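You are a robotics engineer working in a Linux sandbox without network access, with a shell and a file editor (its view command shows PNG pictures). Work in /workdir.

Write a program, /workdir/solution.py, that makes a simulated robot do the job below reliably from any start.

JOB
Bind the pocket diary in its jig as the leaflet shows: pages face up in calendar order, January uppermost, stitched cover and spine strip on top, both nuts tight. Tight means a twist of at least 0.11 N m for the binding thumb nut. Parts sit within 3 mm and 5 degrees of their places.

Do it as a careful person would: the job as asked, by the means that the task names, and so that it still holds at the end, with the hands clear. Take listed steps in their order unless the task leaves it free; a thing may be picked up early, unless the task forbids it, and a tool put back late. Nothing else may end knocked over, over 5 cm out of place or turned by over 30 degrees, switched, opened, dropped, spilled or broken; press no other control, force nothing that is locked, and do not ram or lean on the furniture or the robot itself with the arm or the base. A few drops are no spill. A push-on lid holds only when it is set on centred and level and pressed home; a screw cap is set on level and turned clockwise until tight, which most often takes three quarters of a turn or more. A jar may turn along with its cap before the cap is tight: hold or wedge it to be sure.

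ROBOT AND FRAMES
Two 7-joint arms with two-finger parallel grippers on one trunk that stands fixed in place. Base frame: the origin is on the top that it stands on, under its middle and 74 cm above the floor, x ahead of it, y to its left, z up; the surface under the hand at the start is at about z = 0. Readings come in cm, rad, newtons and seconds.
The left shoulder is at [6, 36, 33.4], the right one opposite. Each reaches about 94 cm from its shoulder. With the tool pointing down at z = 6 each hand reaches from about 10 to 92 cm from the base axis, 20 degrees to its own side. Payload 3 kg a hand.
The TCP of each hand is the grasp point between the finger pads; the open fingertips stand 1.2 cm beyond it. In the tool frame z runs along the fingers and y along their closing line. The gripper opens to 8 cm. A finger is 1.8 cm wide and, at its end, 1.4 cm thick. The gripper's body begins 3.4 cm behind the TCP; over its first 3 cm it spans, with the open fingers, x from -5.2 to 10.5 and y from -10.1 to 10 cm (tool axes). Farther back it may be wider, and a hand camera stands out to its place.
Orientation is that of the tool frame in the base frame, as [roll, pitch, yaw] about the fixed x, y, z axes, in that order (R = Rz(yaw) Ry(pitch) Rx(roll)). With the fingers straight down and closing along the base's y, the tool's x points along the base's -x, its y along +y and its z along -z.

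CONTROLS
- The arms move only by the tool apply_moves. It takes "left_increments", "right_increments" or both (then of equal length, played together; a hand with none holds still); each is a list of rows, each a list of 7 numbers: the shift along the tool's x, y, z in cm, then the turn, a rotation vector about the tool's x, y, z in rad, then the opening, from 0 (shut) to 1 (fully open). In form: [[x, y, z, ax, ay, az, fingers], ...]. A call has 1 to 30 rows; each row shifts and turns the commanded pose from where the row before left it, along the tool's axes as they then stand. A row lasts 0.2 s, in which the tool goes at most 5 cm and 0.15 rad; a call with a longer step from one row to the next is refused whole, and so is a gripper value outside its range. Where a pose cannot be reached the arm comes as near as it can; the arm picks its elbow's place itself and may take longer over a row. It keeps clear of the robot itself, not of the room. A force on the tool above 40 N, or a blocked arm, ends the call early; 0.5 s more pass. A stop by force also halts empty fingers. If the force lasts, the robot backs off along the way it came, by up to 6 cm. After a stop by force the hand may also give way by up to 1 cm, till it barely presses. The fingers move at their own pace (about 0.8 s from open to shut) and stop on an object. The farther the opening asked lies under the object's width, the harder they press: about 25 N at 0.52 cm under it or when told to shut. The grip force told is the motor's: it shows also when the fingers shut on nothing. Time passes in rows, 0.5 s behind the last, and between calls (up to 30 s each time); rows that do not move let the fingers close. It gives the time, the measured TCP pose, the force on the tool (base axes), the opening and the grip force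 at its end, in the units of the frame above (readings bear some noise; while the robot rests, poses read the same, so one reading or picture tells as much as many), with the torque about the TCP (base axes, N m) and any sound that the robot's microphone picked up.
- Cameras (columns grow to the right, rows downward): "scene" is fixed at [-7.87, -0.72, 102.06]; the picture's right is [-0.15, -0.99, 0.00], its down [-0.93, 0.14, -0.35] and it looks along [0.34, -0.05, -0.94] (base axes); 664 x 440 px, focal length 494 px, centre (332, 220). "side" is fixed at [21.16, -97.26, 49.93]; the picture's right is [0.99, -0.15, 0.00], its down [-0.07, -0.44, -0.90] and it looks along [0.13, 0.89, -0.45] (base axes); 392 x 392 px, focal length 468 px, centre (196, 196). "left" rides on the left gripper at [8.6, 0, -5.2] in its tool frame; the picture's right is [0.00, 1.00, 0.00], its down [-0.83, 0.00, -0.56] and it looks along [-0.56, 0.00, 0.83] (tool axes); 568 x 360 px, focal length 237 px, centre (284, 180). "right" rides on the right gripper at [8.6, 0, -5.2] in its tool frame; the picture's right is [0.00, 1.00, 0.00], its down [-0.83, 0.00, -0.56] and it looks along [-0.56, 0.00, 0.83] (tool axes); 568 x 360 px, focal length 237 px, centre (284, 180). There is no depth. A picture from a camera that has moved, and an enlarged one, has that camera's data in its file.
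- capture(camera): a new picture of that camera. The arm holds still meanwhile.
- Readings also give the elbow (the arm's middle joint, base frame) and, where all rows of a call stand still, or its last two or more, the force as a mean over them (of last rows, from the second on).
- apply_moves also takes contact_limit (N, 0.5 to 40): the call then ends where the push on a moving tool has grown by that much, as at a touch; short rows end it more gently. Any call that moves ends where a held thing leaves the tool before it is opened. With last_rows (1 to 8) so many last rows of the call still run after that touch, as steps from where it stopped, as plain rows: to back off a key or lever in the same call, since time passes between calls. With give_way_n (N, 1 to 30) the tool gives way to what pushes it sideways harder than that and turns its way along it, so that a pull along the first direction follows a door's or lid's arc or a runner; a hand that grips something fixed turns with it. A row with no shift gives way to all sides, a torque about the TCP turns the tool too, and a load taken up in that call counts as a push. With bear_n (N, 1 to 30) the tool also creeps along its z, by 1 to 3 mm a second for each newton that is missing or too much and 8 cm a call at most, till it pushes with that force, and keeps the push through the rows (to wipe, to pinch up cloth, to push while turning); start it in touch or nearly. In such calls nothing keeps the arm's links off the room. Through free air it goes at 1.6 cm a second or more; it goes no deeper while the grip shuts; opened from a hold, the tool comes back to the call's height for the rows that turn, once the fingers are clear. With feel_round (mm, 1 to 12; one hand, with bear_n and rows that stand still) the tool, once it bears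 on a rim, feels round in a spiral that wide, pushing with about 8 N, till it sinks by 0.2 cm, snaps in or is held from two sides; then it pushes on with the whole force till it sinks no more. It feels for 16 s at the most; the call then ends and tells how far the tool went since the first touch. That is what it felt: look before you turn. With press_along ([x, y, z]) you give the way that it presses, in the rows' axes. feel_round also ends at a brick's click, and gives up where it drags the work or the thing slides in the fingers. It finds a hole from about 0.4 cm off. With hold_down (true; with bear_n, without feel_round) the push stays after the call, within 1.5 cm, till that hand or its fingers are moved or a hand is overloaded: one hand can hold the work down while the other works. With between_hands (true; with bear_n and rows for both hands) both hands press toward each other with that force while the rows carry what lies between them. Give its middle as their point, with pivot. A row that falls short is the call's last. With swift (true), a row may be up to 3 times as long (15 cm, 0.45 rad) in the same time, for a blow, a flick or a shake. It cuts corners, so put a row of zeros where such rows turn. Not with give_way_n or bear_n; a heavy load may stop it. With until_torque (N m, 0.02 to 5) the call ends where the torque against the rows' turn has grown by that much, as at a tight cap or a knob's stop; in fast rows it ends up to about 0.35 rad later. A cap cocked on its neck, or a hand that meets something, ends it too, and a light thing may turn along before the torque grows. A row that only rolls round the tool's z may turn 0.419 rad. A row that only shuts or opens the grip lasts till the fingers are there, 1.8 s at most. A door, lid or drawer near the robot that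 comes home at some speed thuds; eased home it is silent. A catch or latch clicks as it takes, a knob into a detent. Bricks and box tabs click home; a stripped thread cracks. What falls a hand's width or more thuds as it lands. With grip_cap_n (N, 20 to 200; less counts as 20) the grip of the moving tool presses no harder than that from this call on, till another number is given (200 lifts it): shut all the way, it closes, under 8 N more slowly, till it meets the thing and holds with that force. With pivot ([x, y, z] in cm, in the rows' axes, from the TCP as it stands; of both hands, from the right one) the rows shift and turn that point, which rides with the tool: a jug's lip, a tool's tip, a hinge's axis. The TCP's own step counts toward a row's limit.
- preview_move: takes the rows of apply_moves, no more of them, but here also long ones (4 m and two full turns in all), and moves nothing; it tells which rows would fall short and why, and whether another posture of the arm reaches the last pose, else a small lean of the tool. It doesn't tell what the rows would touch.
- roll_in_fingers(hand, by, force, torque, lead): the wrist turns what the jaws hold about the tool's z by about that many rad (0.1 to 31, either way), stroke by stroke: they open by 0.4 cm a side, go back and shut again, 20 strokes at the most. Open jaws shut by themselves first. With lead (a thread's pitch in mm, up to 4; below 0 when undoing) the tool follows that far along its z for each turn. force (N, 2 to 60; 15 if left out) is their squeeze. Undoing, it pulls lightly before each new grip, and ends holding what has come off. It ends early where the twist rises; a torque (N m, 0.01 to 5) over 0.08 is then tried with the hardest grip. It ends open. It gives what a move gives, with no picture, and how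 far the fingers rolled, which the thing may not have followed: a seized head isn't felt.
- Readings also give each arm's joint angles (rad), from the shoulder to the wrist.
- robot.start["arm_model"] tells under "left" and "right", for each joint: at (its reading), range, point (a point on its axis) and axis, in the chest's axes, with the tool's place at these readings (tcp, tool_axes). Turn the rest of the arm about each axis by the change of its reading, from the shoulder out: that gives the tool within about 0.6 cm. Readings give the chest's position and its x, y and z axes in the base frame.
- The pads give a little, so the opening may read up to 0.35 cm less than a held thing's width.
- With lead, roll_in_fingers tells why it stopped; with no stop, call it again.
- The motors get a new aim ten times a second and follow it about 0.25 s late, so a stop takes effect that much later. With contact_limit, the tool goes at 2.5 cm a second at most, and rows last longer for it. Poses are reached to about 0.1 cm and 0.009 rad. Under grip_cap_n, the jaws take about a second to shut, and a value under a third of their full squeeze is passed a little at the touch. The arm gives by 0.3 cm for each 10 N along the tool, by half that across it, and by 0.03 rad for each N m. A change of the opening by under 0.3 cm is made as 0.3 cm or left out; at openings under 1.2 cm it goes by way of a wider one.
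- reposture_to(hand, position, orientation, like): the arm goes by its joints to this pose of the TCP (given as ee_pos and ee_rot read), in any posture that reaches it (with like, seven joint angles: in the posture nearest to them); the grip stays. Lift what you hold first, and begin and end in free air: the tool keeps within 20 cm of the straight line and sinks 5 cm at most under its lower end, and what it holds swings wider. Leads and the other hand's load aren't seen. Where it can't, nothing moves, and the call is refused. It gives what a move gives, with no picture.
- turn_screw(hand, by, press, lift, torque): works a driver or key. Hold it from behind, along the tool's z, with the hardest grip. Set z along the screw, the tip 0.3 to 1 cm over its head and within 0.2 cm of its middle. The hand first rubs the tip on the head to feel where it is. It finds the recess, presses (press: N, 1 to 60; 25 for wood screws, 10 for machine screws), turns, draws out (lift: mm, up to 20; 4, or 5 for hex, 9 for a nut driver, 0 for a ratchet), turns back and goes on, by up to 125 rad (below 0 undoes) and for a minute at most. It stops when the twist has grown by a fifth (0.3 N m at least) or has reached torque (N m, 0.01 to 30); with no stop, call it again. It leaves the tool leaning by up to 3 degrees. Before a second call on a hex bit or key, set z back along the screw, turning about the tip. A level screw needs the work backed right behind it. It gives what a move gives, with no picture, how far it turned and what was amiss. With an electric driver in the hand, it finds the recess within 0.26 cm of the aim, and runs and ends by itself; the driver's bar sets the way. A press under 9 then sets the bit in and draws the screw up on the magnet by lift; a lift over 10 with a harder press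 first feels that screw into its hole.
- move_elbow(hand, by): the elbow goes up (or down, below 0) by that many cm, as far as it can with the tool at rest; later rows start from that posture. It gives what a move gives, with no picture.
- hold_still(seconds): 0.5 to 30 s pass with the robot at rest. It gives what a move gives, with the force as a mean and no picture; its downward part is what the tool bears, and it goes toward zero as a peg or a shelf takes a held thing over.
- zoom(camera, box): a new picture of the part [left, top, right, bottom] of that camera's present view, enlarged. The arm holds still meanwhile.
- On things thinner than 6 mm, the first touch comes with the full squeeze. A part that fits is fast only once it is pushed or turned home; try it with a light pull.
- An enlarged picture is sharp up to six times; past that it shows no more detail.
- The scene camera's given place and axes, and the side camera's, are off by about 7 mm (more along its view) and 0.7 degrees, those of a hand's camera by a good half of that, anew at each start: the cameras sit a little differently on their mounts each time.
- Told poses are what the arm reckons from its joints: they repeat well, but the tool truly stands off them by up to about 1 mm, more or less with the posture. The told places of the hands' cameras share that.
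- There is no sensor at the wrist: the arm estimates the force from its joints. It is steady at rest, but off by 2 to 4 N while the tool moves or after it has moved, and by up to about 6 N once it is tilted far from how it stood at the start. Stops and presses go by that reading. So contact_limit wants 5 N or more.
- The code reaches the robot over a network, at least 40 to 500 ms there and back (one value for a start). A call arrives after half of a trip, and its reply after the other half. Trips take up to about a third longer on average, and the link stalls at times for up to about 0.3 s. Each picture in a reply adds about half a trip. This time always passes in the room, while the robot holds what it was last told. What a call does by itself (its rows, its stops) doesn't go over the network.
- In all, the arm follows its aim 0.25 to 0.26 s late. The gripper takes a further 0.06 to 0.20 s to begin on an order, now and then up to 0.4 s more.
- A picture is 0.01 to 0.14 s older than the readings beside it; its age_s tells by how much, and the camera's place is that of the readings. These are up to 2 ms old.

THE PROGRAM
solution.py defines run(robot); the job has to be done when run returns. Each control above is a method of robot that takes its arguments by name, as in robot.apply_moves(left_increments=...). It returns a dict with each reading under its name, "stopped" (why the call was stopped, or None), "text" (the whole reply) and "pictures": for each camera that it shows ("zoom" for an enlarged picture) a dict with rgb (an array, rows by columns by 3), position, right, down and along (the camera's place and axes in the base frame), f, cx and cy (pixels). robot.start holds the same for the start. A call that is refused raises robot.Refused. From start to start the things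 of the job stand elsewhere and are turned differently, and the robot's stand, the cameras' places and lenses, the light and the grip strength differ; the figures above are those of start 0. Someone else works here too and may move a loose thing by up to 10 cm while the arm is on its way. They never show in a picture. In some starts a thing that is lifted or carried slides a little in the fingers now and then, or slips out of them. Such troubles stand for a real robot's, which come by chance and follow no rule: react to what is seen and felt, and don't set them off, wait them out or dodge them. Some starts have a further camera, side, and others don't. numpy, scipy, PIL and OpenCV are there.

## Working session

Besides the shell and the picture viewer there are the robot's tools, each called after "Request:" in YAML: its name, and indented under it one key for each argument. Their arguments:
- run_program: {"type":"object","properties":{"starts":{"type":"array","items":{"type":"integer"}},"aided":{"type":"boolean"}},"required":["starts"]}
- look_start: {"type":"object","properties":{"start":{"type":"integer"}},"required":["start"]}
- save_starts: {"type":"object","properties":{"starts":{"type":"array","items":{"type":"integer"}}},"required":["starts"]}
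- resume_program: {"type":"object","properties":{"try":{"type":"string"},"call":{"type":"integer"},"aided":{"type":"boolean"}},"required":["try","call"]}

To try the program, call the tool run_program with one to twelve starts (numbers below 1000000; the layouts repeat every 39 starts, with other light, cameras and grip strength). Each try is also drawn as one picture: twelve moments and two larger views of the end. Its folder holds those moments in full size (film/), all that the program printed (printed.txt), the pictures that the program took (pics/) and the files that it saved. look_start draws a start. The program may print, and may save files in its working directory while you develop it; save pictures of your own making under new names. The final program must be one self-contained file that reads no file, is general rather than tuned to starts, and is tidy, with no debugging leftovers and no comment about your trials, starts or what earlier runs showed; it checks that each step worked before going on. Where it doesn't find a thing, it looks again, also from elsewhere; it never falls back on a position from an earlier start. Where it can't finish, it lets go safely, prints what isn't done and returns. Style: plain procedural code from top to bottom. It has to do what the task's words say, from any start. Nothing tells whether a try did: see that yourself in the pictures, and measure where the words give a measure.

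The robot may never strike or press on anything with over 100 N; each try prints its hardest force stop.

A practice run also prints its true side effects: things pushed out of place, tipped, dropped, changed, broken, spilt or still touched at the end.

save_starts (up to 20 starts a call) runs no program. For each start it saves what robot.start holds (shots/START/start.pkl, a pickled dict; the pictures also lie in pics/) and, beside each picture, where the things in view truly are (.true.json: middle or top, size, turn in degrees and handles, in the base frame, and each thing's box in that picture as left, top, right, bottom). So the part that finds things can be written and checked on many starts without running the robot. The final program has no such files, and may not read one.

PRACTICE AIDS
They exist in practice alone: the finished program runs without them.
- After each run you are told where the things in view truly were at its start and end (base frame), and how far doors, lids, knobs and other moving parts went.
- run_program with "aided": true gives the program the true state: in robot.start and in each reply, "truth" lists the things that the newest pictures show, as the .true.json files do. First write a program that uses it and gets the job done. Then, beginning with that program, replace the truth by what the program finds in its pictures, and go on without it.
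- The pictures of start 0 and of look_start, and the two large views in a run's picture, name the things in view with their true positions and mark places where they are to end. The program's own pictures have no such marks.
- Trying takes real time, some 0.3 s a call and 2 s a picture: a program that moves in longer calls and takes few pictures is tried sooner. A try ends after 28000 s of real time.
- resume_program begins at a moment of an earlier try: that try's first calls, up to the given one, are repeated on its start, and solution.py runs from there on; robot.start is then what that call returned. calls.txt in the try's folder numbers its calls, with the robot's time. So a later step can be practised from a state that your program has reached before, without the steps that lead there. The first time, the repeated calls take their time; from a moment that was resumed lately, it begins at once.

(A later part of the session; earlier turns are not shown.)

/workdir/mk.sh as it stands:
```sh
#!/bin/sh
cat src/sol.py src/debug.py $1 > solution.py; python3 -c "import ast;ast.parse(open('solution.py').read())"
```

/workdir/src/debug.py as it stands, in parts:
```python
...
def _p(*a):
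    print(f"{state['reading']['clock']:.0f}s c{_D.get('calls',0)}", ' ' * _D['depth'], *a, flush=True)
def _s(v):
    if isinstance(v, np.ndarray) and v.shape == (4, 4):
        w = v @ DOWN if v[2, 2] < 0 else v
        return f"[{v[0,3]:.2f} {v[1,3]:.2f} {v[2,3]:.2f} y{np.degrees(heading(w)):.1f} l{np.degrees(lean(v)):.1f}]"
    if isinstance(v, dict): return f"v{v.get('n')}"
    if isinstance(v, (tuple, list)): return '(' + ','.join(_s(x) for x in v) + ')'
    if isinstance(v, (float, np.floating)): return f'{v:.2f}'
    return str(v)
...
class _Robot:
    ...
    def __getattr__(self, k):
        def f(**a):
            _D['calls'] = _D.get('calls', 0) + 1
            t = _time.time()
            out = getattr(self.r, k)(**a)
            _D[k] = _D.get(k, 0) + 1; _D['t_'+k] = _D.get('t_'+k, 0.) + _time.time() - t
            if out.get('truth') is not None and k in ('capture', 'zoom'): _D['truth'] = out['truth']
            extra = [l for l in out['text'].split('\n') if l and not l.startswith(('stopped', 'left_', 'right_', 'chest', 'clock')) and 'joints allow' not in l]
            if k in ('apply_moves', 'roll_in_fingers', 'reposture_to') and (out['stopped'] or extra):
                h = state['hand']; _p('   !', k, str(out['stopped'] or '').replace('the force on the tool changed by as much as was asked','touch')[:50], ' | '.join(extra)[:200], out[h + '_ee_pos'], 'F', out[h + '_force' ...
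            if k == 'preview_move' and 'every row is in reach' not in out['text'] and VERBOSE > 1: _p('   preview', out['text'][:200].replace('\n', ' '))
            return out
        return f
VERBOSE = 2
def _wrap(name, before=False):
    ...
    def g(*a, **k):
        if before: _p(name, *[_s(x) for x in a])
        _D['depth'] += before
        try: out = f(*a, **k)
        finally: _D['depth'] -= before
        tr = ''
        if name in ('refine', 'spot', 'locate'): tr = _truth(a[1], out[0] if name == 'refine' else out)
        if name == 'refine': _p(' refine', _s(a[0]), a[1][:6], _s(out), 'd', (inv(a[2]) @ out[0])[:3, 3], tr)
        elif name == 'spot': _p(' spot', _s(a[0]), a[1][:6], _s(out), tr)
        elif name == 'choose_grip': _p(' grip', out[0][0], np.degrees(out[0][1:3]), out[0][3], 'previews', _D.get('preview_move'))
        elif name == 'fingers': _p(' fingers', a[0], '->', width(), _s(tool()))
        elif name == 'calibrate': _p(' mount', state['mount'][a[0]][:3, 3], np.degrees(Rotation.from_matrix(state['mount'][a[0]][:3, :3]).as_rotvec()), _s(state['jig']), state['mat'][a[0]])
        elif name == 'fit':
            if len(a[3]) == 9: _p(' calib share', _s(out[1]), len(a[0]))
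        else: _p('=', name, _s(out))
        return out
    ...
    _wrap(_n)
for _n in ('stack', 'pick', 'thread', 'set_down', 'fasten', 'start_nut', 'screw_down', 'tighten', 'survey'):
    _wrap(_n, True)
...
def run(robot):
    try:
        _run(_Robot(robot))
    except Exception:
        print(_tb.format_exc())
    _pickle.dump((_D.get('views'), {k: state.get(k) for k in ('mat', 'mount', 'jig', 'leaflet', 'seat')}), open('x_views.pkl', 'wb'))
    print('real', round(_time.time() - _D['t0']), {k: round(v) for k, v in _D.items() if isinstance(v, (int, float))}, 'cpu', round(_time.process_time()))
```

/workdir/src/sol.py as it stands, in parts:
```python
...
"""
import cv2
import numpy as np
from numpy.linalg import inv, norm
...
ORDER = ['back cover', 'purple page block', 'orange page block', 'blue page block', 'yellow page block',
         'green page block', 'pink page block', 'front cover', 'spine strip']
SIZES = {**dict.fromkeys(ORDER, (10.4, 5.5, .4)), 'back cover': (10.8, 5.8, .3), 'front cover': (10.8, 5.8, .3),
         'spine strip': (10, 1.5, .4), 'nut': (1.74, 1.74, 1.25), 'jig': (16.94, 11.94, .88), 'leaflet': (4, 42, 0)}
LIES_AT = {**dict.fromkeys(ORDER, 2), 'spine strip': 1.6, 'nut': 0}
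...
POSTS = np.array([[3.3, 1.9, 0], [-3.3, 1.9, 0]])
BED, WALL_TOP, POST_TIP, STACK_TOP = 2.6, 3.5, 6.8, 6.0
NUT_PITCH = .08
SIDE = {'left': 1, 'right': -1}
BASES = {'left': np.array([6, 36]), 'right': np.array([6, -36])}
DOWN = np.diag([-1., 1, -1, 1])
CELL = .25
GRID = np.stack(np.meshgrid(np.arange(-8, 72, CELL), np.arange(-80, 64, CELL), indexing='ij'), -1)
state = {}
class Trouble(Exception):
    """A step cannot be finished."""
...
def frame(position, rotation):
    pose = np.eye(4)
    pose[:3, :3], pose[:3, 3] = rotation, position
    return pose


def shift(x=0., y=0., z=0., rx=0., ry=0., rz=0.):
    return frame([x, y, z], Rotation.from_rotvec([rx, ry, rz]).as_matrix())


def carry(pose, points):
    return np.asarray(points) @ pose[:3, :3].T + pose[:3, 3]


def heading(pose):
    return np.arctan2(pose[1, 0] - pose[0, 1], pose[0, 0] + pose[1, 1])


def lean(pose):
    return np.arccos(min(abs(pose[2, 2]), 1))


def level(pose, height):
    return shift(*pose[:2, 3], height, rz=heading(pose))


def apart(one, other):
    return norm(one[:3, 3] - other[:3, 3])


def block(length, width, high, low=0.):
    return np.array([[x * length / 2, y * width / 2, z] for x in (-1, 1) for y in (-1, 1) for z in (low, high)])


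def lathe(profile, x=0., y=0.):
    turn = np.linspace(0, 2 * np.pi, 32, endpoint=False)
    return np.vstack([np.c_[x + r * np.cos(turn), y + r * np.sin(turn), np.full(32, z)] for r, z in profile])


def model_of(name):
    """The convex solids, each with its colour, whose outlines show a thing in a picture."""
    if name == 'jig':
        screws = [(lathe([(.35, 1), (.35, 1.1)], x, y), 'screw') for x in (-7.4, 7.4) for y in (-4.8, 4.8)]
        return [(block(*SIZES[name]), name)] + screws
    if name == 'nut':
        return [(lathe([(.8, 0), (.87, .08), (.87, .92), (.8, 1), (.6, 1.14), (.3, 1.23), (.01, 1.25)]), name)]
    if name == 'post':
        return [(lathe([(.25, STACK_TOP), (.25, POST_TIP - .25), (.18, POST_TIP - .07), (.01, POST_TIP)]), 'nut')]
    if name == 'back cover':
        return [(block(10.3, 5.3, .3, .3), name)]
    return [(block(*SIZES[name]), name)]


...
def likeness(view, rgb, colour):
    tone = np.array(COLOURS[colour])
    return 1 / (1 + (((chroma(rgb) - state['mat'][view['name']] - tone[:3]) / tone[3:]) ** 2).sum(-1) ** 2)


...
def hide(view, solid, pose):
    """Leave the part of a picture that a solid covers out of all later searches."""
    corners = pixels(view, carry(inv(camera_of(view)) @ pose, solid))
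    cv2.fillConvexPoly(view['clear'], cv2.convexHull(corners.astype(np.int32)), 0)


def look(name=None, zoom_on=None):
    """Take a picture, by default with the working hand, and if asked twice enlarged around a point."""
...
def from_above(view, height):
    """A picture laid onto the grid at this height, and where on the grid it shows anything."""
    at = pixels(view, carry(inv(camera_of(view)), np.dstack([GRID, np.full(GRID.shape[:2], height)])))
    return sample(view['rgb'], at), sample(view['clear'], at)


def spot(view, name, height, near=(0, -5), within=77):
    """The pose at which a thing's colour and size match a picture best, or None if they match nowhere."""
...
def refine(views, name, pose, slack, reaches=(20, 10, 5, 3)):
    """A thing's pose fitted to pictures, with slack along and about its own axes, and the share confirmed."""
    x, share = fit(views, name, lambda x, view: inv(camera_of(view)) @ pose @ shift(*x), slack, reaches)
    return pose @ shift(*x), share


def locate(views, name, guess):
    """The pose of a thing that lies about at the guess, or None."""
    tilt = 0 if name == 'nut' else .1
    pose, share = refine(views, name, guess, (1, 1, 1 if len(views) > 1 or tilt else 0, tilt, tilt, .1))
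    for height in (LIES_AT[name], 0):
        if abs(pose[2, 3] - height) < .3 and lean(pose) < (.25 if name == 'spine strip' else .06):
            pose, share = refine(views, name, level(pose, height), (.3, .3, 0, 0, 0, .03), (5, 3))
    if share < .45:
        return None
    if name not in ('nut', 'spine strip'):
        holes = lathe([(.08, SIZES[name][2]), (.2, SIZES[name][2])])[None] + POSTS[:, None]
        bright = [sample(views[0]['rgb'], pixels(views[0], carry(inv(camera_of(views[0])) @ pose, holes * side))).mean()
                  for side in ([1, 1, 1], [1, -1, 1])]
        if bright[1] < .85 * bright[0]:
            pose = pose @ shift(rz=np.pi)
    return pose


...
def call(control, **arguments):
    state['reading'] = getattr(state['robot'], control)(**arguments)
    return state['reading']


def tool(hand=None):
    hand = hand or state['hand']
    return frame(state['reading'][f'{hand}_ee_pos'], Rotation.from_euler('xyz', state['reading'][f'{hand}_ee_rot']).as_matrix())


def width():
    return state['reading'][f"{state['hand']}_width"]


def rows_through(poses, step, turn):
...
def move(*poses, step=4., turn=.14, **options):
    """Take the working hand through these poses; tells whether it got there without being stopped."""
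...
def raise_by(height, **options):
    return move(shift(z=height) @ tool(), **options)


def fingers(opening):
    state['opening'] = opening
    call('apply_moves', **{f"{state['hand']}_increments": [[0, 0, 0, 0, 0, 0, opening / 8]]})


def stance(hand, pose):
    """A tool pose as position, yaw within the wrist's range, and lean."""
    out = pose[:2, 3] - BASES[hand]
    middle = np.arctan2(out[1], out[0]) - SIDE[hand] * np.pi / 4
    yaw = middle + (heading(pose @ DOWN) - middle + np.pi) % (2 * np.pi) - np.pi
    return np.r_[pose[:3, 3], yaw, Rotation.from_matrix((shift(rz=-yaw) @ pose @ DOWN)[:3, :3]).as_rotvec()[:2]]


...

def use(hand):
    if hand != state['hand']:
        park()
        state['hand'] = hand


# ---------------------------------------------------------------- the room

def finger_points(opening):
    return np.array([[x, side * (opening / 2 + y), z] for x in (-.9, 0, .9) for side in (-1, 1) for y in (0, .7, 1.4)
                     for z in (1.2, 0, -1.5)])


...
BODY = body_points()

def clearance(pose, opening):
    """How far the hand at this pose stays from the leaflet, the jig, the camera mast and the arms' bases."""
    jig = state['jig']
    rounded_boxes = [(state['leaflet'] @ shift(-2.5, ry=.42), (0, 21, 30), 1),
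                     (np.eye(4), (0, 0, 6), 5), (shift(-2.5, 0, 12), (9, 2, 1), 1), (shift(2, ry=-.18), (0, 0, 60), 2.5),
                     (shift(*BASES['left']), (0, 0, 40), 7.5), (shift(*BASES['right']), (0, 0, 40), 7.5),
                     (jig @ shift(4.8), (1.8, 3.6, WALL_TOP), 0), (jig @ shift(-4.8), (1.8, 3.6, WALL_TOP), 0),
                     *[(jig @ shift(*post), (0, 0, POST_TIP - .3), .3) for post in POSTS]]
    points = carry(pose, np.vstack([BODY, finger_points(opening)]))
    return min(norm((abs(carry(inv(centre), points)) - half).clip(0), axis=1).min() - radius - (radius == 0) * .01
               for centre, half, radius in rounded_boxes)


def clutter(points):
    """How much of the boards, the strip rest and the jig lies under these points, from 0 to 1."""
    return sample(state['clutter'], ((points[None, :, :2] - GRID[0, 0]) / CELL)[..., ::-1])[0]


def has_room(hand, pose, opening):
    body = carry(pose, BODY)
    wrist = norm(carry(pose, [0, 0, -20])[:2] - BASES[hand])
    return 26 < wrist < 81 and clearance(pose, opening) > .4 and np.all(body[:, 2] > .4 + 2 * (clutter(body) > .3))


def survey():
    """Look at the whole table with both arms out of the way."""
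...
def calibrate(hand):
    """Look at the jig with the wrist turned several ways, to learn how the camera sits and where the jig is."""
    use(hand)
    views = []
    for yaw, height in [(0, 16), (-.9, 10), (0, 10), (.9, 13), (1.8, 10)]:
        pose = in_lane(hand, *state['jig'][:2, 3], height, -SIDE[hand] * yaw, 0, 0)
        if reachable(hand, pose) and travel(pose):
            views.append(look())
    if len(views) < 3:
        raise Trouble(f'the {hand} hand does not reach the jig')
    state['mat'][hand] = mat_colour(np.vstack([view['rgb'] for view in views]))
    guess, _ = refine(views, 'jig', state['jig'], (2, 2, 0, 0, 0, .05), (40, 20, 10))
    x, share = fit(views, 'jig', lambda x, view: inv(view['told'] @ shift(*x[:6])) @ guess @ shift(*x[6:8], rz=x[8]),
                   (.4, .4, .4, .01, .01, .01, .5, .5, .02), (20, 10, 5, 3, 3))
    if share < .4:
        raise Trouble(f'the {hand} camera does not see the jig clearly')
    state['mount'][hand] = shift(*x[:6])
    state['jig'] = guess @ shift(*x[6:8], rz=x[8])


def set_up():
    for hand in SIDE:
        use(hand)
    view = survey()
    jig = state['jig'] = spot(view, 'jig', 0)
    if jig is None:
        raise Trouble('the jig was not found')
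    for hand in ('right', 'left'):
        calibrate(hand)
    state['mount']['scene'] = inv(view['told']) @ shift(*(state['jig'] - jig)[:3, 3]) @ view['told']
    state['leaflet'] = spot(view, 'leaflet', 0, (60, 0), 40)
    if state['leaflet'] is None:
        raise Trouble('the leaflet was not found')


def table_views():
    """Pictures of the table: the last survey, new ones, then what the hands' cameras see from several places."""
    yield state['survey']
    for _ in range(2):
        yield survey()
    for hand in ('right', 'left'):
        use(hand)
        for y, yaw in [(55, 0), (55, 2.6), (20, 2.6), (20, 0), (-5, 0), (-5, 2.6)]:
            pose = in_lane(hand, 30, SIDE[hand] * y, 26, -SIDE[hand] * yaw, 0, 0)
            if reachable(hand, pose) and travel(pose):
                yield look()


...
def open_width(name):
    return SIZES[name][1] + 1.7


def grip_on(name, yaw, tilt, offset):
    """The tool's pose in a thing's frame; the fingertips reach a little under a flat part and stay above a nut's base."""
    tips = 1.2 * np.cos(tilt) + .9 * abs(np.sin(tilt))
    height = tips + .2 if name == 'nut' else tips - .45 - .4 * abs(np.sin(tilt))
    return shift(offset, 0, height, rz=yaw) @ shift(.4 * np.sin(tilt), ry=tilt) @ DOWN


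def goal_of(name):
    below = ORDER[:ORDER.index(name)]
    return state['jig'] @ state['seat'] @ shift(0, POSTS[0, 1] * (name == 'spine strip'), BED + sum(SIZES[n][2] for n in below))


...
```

```bash
cd /workdir && cp src/sol.py src/sol_v1.py && cat > edit1.py <<'E'
import re
s=open('src/sol.py').read()
def rep(a,b,n=1):
    global s
    assert s.count(a)>=1,a
    s=s.replace(a,b) if n==0 else s.replace(a,b,n)
def cut(a,b,new):
    global s
    i=s.index(a); j=s.index(b,i) if b else len(s)
    s=s[:i]+new+s[j:]
rep("NUT_PITCH = .08\n","LANE_HEIGHT = 10.5\n")
cut("    if name == 'post':","    if name == 'back cover':\n        return [(block(10.3","""    if name in ('post', 'posts'):
        profile = [(.25, state['top']), (.25, POST_TIP - .25), (.18, POST_TIP - .07), (.01, POST_TIP)]
        return [(lathe(profile, x, y), 'nut') for x, y, _ in (POSTS if name == 'posts' else [(0, 0, 0)])]
""")
rep("""    if share < .45:
        return None
""","""    if refine(views[-1:], name, pose, np.zeros(6), (3,))[1] < .35:
        return None
""")
rep("""    pose, share = refine(views, name, guess, (1, 1, 1 if""","""    pose, _ = refine(views, name, guess, (1, 1, 1 if""")
rep("""            pose, share = refine(views, name, level(pose, height)""","""            pose, _ = refine(views, name, level(pose, height)""")
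cut("def stance(","# ---------------------------------------------------------------- the room",'''def middle_yaw(hand, pose):
    """The upright tool's yaw at this place with the wrist in the middle of its range."""
    out = pose[:2, 3] - BASES[hand]
    return np.arctan2(out[1], out[0]) - SIDE[hand] * np.pi / 4


def stance(hand, pose):
    """A tool pose as position, yaw within the wrist's range, and lean."""
    middle = middle_yaw(hand, pose)
    yaw = middle + (heading(pose @ DOWN) - middle + np.pi) % (2 * np.pi) - np.pi
    return np.r_[pose[:3, 3], yaw, Rotation.from_matrix((shift(rz=-yaw) @ pose @ DOWN)[:3, :3]).as_rotvec()[:2]]


def in_lane(x, y, z, yaw, roll=0., pitch=0.):
    """The nearest tool pose in the free lane between the robot and the leaflet, above all the work."""
    least = max(28, *[base[0] + np.sqrt(max(31 ** 2 - (y - base[1]) ** 2, 0)) for base in BASES.values()])
    return shift(np.clip(x, least, 41), y, max(z, LANE_HEIGHT), rz=yaw) @ shift(rx=roll, ry=pitch) @ DOWN


def route(hand, start, end):
    first, last = stance(hand, start), stance(hand, end)
    count = int(max(abs(last[1] - first[1]) / 14, abs(last[3] - first[3]) / 1.2)) + 2
    return [in_lane(*between) for between in np.linspace(first, last, count)] + [end]


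def travel(pose):
    return move(*route(state['hand'], tool(), pose))


def reachable(*poses):
    """Whether the working hand can travel to the first of these poses and go on through the others."""
    hand = state['hand']
    rows = rows_through([tool(), *route(hand, tool(), poses[0]), *poses[1:]], 100, 3)
    try:
        return 'every row is in reach' in state['robot'].preview_move(**{f'{hand}_increments': rows})['text']
    except state['robot'].Refused:
        return False


def swing_to(pose, joints):
    reply = call('reposture_to', hand=state['hand'], position=pose[:3, 3].tolist(), like=joints,
                 orientation=Rotation.from_matrix(pose[:3, :3]).as_euler('xyz').tolist())
    if reply['stopped']:
        raise Trouble(f"the {state['hand']} arm was stopped")


def ready_pose():
    return shift(40, 36 * SIDE[state['hand']], 24) @ DOWN


def park():
    """Swing the working arm out to its side, out of the other arm's and the scene camera's way."""
    hand = state['hand']
    if hand is None:
        return
    if not travel(ready_pose()):
        move(shift(*in_lane(*tool()[:2, 3], 0, 0)[:2, 3], 22) @ frame([0, 0, 0], tool()[:3, :3]))
        if tool()[2, 3] < 16:
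            raise Trouble(f'the {hand} arm is stuck')
        swing_to(ready_pose(), READY_JOINTS)
    swing_to(shift(19, 84 * SIDE[hand], 36, rz=1.3 * SIDE[hand]) @ DOWN, PARKED_JOINTS)
    state['hand'] = None


def use(hand):
    """Make this the working hand, its arm in a posture with the elbow straight up."""
    if hand != state['hand'] or abs(state['reading'][f'{hand}_joint angles'][2]) > 1:
        park()
        state['hand'] = hand
        swing_to(ready_pose(), READY_JOINTS)


''')
rep("DOWN = np.diag","READY_JOINTS = [0, -.45, 0, 2.7, 0, .9, 0]\nPARKED_JOINTS = [.7, 0, -2, 2.1, 0, 1.1, 0]\nDOWN = np.diag")
cut("def clearance(","def clutter(",'''def gap(points, boxes):
    """The least distance of points from boxes, each given by its middle, half sizes and a rounding."""
    return min(norm((abs(carry(inv(centre), points)) - half).clip(0), axis=1).min() - radius for centre, half, radius in boxes)


def diary_box():
    return state['jig'], (5.4, 2.9, state['top']), 0


def clearance(pose, opening):
    """How far the hand at this pose stays from the leaflet, the camera mast, the arms' bases, the jig and the diary."""
    jig = state['jig']
    boxes = [(state['leaflet'] @ shift(-2.5, ry=.42), (0, 21, 30), 1),
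             (np.eye(4), (0, 0, 6), 5), (shift(-2.5, 0, 12), (9, 2, 1), 1), (shift(2, ry=-.18), (0, 0, 60), 2.5),
             *[(shift(*base), (0, 0, 40), 7.5) for base in BASES.values()],
             *[(jig @ shift(end), (1.8, 3.6, WALL_TOP), 0) for end in (-4.8, 4.8)],
             *[(jig @ shift(*post), (0, 0, POST_TIP - .3), .3) for post in POSTS]]
    nuts = [(jig @ shift(*post), (0, 0, STACK_TOP + .4), .9) for post in POSTS if state['top'] > STACK_TOP - .1]
    return min(gap(carry(pose, finger_points(opening)), boxes), gap(carry(pose, BODY), [*boxes, *nuts, diary_box()]))


''')
rep("""        pose = in_lane(hand, *state['jig'][:2, 3], height, -SIDE[hand] * yaw, 0, 0)
        if reachable(hand, pose) and""","""        pose = in_lane(*state['jig'][:2, 3], height, -SIDE[hand] * yaw)
        if reachable(pose) and""")
rep("""    for hand in SIDE:
        use(hand)
    view = survey()""","""    for state['hand'] in SIDE:
        park()
    view = survey()""")
rep("""            pose = in_lane(hand, 30, SIDE[hand] * y, 26, -SIDE[hand] * yaw, 0, 0)
            if reachable(hand, pose) and""","""            pose = in_lane(30, SIDE[hand] * y, 26, -SIDE[hand] * yaw)
            if reachable(pose) and""")
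rep("""        use(hand)
        for y, yaw in [(55, 0), (55, 2.6), (20, 2.6), (20, 0), (-5, 0), (-5, 2.6)]:
""","""        for y, yaw in [(55, 0), (55, 2.6), (20, 2.6), (20, 0), (-5, 0), (-5, 2.6)]:
            use(hand)
""")
cut("def goal_of(",None,'''def goal_of(name, jig):
    """Where a part is to end, given where the jig is seen."""
    below = ORDER[:ORDER.index(name)]
    return jig @ state['seat'] @ shift(0, POSTS[0, 1] * (name == 'spine strip'), BED + sum(SIZES[n][2] for n in below))


def way_in(pose):
    return [pose @ shift(z=-back) for back in (7.5 / np.cos(lean(pose)), 3, 0)]


def grip_cost(name, pose, hand, yaw, tilt, offset):
    """Upright, central grips are best; the diary should not hide the thing, nor a board lie under the fingers."""
    at = pose @ grip_on(name, yaw, tilt, offset)
    sight = np.linspace(carry(at, [8.6, 0, -6]), pose[:3, 3], 15)
    cost = (2 * abs(tilt) + .3 * abs(offset) + .15 * abs(stance(hand, at)[3]) + (gap(sight, [diary_box()]) < 1)
            + .1 * max(norm(at[:2, 3] - BASES[hand]) - 70, 0))
    if name == 'nut':
        cost += (tilt != 0) + 4 * clutter(carry(at, finger_points(open_width(name)))).mean()
    return cost


def choose_grip(name, pose, failed):
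    """Take up the hand with the best grip that has room, reaches the thing and can take it on from there."""
    yaws, offsets = (np.radians(range(0, 360, 15)), [0]) if name == 'nut' else ([0, np.pi], [0, -1.5, 1.5])
    costs = {choice: grip_cost(name, pose, *choice) + failed.count(choice)
             for choice in product(SIDE, yaws, np.radians([0, 15, 28, 40, 48, -12, -20]), offsets)}
    while costs:
        choice = min(costs, key=lambda choice: costs[choice] + .5 * (choice[0] != state['hand']))
        del costs[choice]
        hand, grip = choice[0], grip_on(name, *choice[1:])
        way = way_in(pose @ grip)
        if not all(has_room(hand, at, open_width(name)) for at in way):
            continue
        onward = route(hand, way[0], way[0])[:1]
        if name != 'nut':
            goal = goal_of(name, state['jig'])
            onward = route(hand, way[0], level(goal, LANE_HEIGHT - 1) @ grip) + [goal @ grip]
            if not has_room(hand, level(goal, POST_TIP - 1) @ grip, SIZES[name][1]):
                continue
        use(hand)
        if reachable(*way, way[0], *onward):
            return choice, grip
    raise Trouble(f'no hand reaches the {name}')


def holding(name):
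    return state['opening'] == 0 and abs(width() - SIZES[name][1] + .05) < .3


def close_on(name, at):
    """Go down to a grip, or nearly, if the fingertips meet what the thing lies on, and shut the fingers."""
    if not move(at @ shift(z=-1), at, step=.3, contact_limit=6):
        raise_by(.1)
        if apart(tool(), at) > .9:
            return False
    fingers(0)
    return holding(name)


def pick(name, pose):
    """Look closely at a thing and lift it, noting its pose in the tool's frame. Gives where it lay, or None."""
    failed = []
    for _ in range(5):
        choice, grip = choose_grip(name, pose, failed)
        state['opening'] = open_width(name)
        if not travel(way_in(pose @ grip)[0]):
            failed.append(choice)
            continue
        views = [look()]
        planned, guess = pose, spot(views[0], name, pose[2, 3], pose[:2, 3], 14)
        if guess is not None and np.cos(heading(guess) - heading(pose)) < 0:
            guess = guess @ shift(rz=np.pi)
        pose = None if guess is None else locate(views, name, guess)
        if pose is None:
            return None
        if apart(pose, planned) > 2 or np.cos(heading(pose) - heading(planned)) < .95:
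            continue
        move(way_in(pose @ grip)[1], contact_limit=8)
        views.append(look())
        planned, pose = pose, locate(views, name, pose)
        if pose is None:
            pose = planned
        elif close_on(name, pose @ grip):
            lay, _ = refine([look()], name, pose, (.3, .3, 0, 0, 0, .05))
            state['load'], state['held'] = name, inv(tool()) @ lay
            raise_by(1)
            move(way_in(pose @ grip)[0])
            if holding(name):
                return lay
        failed.append(choice)
        fingers(open_width(name))
        move(way_in(pose @ grip)[0])
    return None


def fetch(name):
    """Find a thing and pick it up. Gives where it lay."""
    for view in table_views():
        hide(view, block(30, 44, 0) + [15, 0, 0], state['leaflet'] @ shift(-2, ry=-1.1))
        for post in POSTS:
            hide(view, block(2.5, 2.5, POST_TIP + 1, STACK_TOP if name == 'nut' else POST_TIP), state['jig'] @ shift(*post))
        pose = spot(view, name, LIES_AT[name])
        if pose is not None:
            hide(view, block(*np.add(SIZES[name], .5)), pose)
            lay = pick(name, pose)
            if lay is not None:
                return lay
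    raise Trouble(f'the {name} was not found or could not be picked up')


def set_down():
    """Lay the held thing on a free spot of the mat where an upright hand can take it again; gives that place."""
    hand, name, held = state['hand'], state['load'], state['held']
    rgb, seen = from_above(state['survey'], 0)
    free = cv2.medianBlur((likeness(state['survey'], rgb, 'mat') * seen > .3).astype(np.uint8), 5)
    room = cv2.distanceTransform(free, cv2.DIST_L2, 5)[::8, ::8] * CELL
    places = GRID[::8, ::8][(room > max(SIZES[name][0] / 2 + 1.5, 4)) & (abs(GRID[::8, ::8, 0] - 32) < 15)]
    for place in sorted(places, key=lambda p: norm(p - tool()[:2, 3])):
        pose = shift(*place, rz=heading(tool() @ held))
        at = pose @ inv(held)
        above = shift(z=7.5) @ at
        if all(has_room(hand, p, open_width(name)) for p in (at, pose @ grip_on(name, 0, 0, 0))) and reachable(above, at) \\
                and travel(above) and move(shift(z=2.5) @ at):
            move(shift(z=-.3) @ at, step=.3, contact_limit=5)
            raise_by(.05)
            fingers(open_width(name))
            move(above)
            return pose
    raise Trouble(f'there is no free place for the {name}')


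# ---------------------------------------------------------------- stacking

def see_jig(view):
    jig, share = refine([view], 'jig', state['jig'], (.15, .15, .1, 0, 0, .003), (10, 5, 3))
    return jig if share > .4 else state['jig']


def see_held(view, name):
    """Take the held part's pose in the tool's frame from a picture. Tells whether it is still there."""
    for reaches in [(10, 5, 3), (60, 40, 20, 10, 5, 3)]:
        pose, share = refine([view], name, view['tool'] @ state['held'], (1, .1, .5, .02, .2, .01), reaches)
        if share > .6 and holding(name):
            state['held'] = inv(view['tool']) @ pose
            return True
    return False


def line_up(name, rim, nudge):
    """Bring the held part over its place step by step, judging part and jig from the same picture each time."""
    for step, above in enumerate([1.2, .7, .4, .4, .4, .4, .4]):
        view = look()
        if not see_held(view, name):
            return False
        part = view['tool'] @ state['held']
        hide(view, block(*np.add(SIZES[name], .2), -.1), part)
        target = level(goal_of(name, see_jig(view)), rim + above) @ shift(*nudge)
        if step > 2 and norm((carry(part, POSTS) - carry(target, POSTS))[:, :2], axis=1).max() < .06:
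            break
        move(target @ inv(state['held']), step=.5)
    return True


def thread(name):
    """Lower the held part onto the posts, or the back cover into the jig, and let go once it is in."""
    rim = WALL_TOP if name == 'back cover' else POST_TIP
    goal = goal_of(name, state['jig'])
    if not travel(level(goal, LANE_HEIGHT - 1) @ inv(state['held'])):
        return
    for nudge in [(0, 0), (0, 0), (0, .1), (0, -.1), (.1, 0), (-.1, 0)]:
        if not line_up(name, rim, nudge):
            return
        start, held = tool(), state['held']
        tips = carry(start, finger_points(width()))[:, 2].min()
        drop = ((start @ held)[2, 3] - BED + .1) if name == 'back cover' else tips - goal[2, 3] - .15
        while drop > 0 and clearance(shift(z=-drop) @ start, width()) < .25:
            drop -= .1
        move(shift(z=-drop) @ start, step=.25, contact_limit=7)
        seen = see_held(look(), name)
        now = tool() @ state['held']
        if seen and carry(now, POSTS)[:, 2].max() < rim - .5 and lean(now) < .1 and apart(held, state['held']) < .4:
            break
        move(shift(z=1.5) @ start, step=1)
    else:
        raise_by(LANE_HEIGHT - tool()[2, 3])
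        return
    fingers(SIZES[name][1] + 1.2)
    raise_by(LANE_HEIGHT - tool()[2, 3])


def is_seated(name):
    """Look whether a part lies in its place, and if so note anew where the posts stand."""
    over = frame([*state['jig'][:2, 3], LANE_HEIGHT], tool()[:3, :3])
    if apart(over, tool()) > 4:
        travel(over)
    view = look()
    jig = see_jig(view)
    goal = goal_of(name, jig)
    pose, share = refine([view], name, goal, (.15, .15, .3, .03, .03, .02), (10, 5, 3))
    if share < .5 or apart(pose, goal) > .3 or lean(pose) > .05:
        return False
    state['top'] = (goal - jig)[2, 3] + SIZES[name][2]
    posts, share = refine([view], 'posts', jig @ state['seat'], (.05, .05, 0, 0, 0, .005), (5, 3))
    if share > .4:
        state['seat'] = inv(jig) @ posts
    return True


def stack(name):
    for _ in range(6):
        fetch(name)
        thread(name)
        if holding(name):
            set_down()
        elif is_seated(name):
            return
    raise Trouble(f'the {name} did not go into its place')


# ---------------------------------------------------------------- nuts

def over_post(post, height, turn):
    """The upright tool over a post, turned by this much from the middle of the wrist's range."""
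    return shift(*post[:2, 3], height, rz=middle_yaw(state['hand'], post) + turn) @ DOWN


def fetch_nut():
    """Pick up a nut, and take it again from the mat until the upright hand holds it straight."""
    lay = fetch('nut')
    for _ in range(5):
        held = state['held']
        if lean(held) < .05 and abs(lay[2, 3]) < .01 and abs(held[0, 3]) < .2 and abs(held[2, 3] - 1.4) < .2:
            return
        lay = pick('nut', set_down())
        if lay is None:
            lay = fetch('nut')
    raise Trouble('a nut could not be gripped straight')


def start_nut(post):
    """Set the held nut on a post's tip. Gives the post's pose, or None if the nut is no longer held as it was."""
    held = state['held']
    if not travel(over_post(post, POST_TIP + 2.9, STROKE / 2)):
        return None
    for step, above in enumerate([1.2, 1, .8, .8, .8, .8]):
        view = look(zoom_on=carry(tool(), [0, 0, 1.8]))
        seen, share = refine([view], 'nut', view['tool'] @ held, (.3, .3, 0, 0, 0, 0))
        if not holding('nut') or share < .25 or apart(seen, view['tool'] @ held) > .2:
            return None
        hide(view, block(1.9, 1.9, 1.3, -.05), seen)
        post, _ = refine([view], 'post', post, (.15, .15, 0, 0, 0, 0), (10, 5, 3))
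        if step > 1 and norm((seen - post)[:2, 3]) < .05:
            break
        move(shift(*(post - seen)[:2, 3], POST_TIP + above - seen[2, 3]) @ tool(), step=.5)
    raise_by(-1.6, step=.15, contact_limit=5)
    return post


def roll(angle, pace, **options):
    """Turn the tool about its own axis, clockwise from above. Gives the twist that it then exerts."""
    count = int(abs(angle) / pace) + 1
    reply = call('apply_moves', **{f"{state['hand']}_increments": [[0, 0, 0, 0, 0, angle / count, state['opening'] / 8]] * count},
                 **options)
    return reply[f"{state['hand']}_wrist_torque"][2]


def screw_down(post):
    """Turn the nut that sits on a post, stroke by stroke, until it resists."""
    for stroke in range(13):
        twist = roll(STROKE, .4, until_torque=.2)
        fingers(3)
        roll(-(STROKE / 2 - stance(state['hand'], tool())[3] + middle_yaw(state['hand'], post)), .4)
        move(over_post(post, STACK_TOP + 1.42, STROKE / 2), step=.5)
        fingers(0)
    fingers(3)
    raise_by(LANE_HEIGHT - tool()[2, 3])


def nut_is_down(post):
    goal = post @ shift(z=STACK_TOP)
    pose, share = refine([look(zoom_on=goal[:3, 3])], 'nut', goal, (.03, .03, .5, 0, 0, 0))
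    return share > .3 and apart(pose, goal) < .25


def fasten(index):
    for _ in range(5):
        fetch_nut()
        post = start_nut(level(state['jig'] @ state['seat'] @ shift(*POSTS[index]), 0))
        if post is not None:
            screw_down(post)
            if nut_is_down(post):
                return post
        elif holding('nut'):
            set_down()
    raise Trouble('a nut did not go onto its post')


# ---------------------------------------------------------------- the job

def run(robot):
    state.update(robot=robot, reading=robot.start, hand=None, opening=8, mat={}, seat=np.eye(4), top=BED,
                 mount=dict.fromkeys(['scene', *SIDE], np.eye(4)))
    try:
        set_up()
        for name in ORDER:
            stack(name)
        survey()
        posts = [fasten(index) for index in range(2)]
        park()
    except (Trouble, robot.Refused) as trouble:
        print(f'Not finished: {trouble}.')
''')
rep("LANE_HEIGHT = 10.5\n","LANE_HEIGHT = 10.5\nSTROKE = 4.4\n")
rep("import cv2\n","from itertools import product\n\nimport cv2\n")
open('src/sol.py','w').write(s)

d=open('src/debug.py').read()
d=d.replace("and 'joints allow' not in l]","and 'joints allow' not in l and 'stops so far' not in l]").replace("VERBOSE = 2","VERBOSE = 1")
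d=d.replace("'w', out[h + '_width'])","'w', out[h + '_width'], 'q', out[h + '_joint angles'] if 'reach' in out['text'] or k != 'apply_moves' else '')")
d=d.replace("_p(' fingers', a[0], '->', width(), _s(tool()))","_p(' fingers', a[0], '->', width(), _s(tool()), 'q', np.array(state['reading'][state['hand'] + '_joint angles']))")
d=d.replace("'tighten', 'survey')","'survey', 'fetch')").replace("'seat')}","'seat', 'top')}")
d=d.replace("        else: _p('=', name, _s(out))","        elif name == 'roll': _p(' roll', a[0], f'{out:.3f}', _s(tool()), state['reading'][state['hand'] + '_force'], width())\n        else: _p('=', name, _s(out))")
d=d.replace("        if name == 'refine': _p(","        if name == 'refine' and not np.any(a[3]): _p(' share', _s(out[1]))\n        elif name == 'refine': _p(")
d=d.replace("    print('real'","    print('\\n' * 12 + '.' * 1500)\n    print('real'")
d=d.replace("    print('\\n' * 12 + '.' * 1500)\n","")
open('src/debug.py','w').write(d)
E
python3 edit1.py && ./mk.sh && python3 -m pyflakes src/sol.py; grep -n "stops so far" runs/020_start1/printed.txt | head -2 | cut -c1-300; tail -c 600 runs/020_start3/printed.txt
```

```text
231:294s c223       ! reposture_to stopped (right hand): the force on the tool passed stops so far: 1, the hardest at 45 N [34.36, -21.64, 7.01] F [0.4, -2.4, 4.0] w 6.7
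239:295s c231       ! apply_moves  stops so far: 1, the hardest at 45 N [26.1, -29.43, 8.13] F [0.7, -2.9, 0.6] w 7.45
stopped in row 4 (left hand): touch; the commanded  [31.68, 14.72, 7.32] F [1.4, 0.6, -0.4] w 5.4
336s c261     refine (v104) blue p ([31.62 14.77 6.66 y-0.4 l0.5],0.95) d [ 0.01 -0.02 -0.01] T[31.6, 14.9] z6.6 y0 l1
338s c262   = thread False
338s c262   set_down blue page block [0.07 0.06 0.73 y0.2 l0.1]
Not finished: there is no free place for the blue page block.
real 604 {'n': 104, 't0': 1798121978, 'depth': 0, 'calls': 262, 'apply_moves': 136, 't_apply_moves': 387, 'reposture_to': 5, 't_reposture_to': 20, 'capture': 104, 't_capture': 168, 'preview_move': 17, 't_preview_move': 15} cpu 15
python3.13: No module named pyflakes
```

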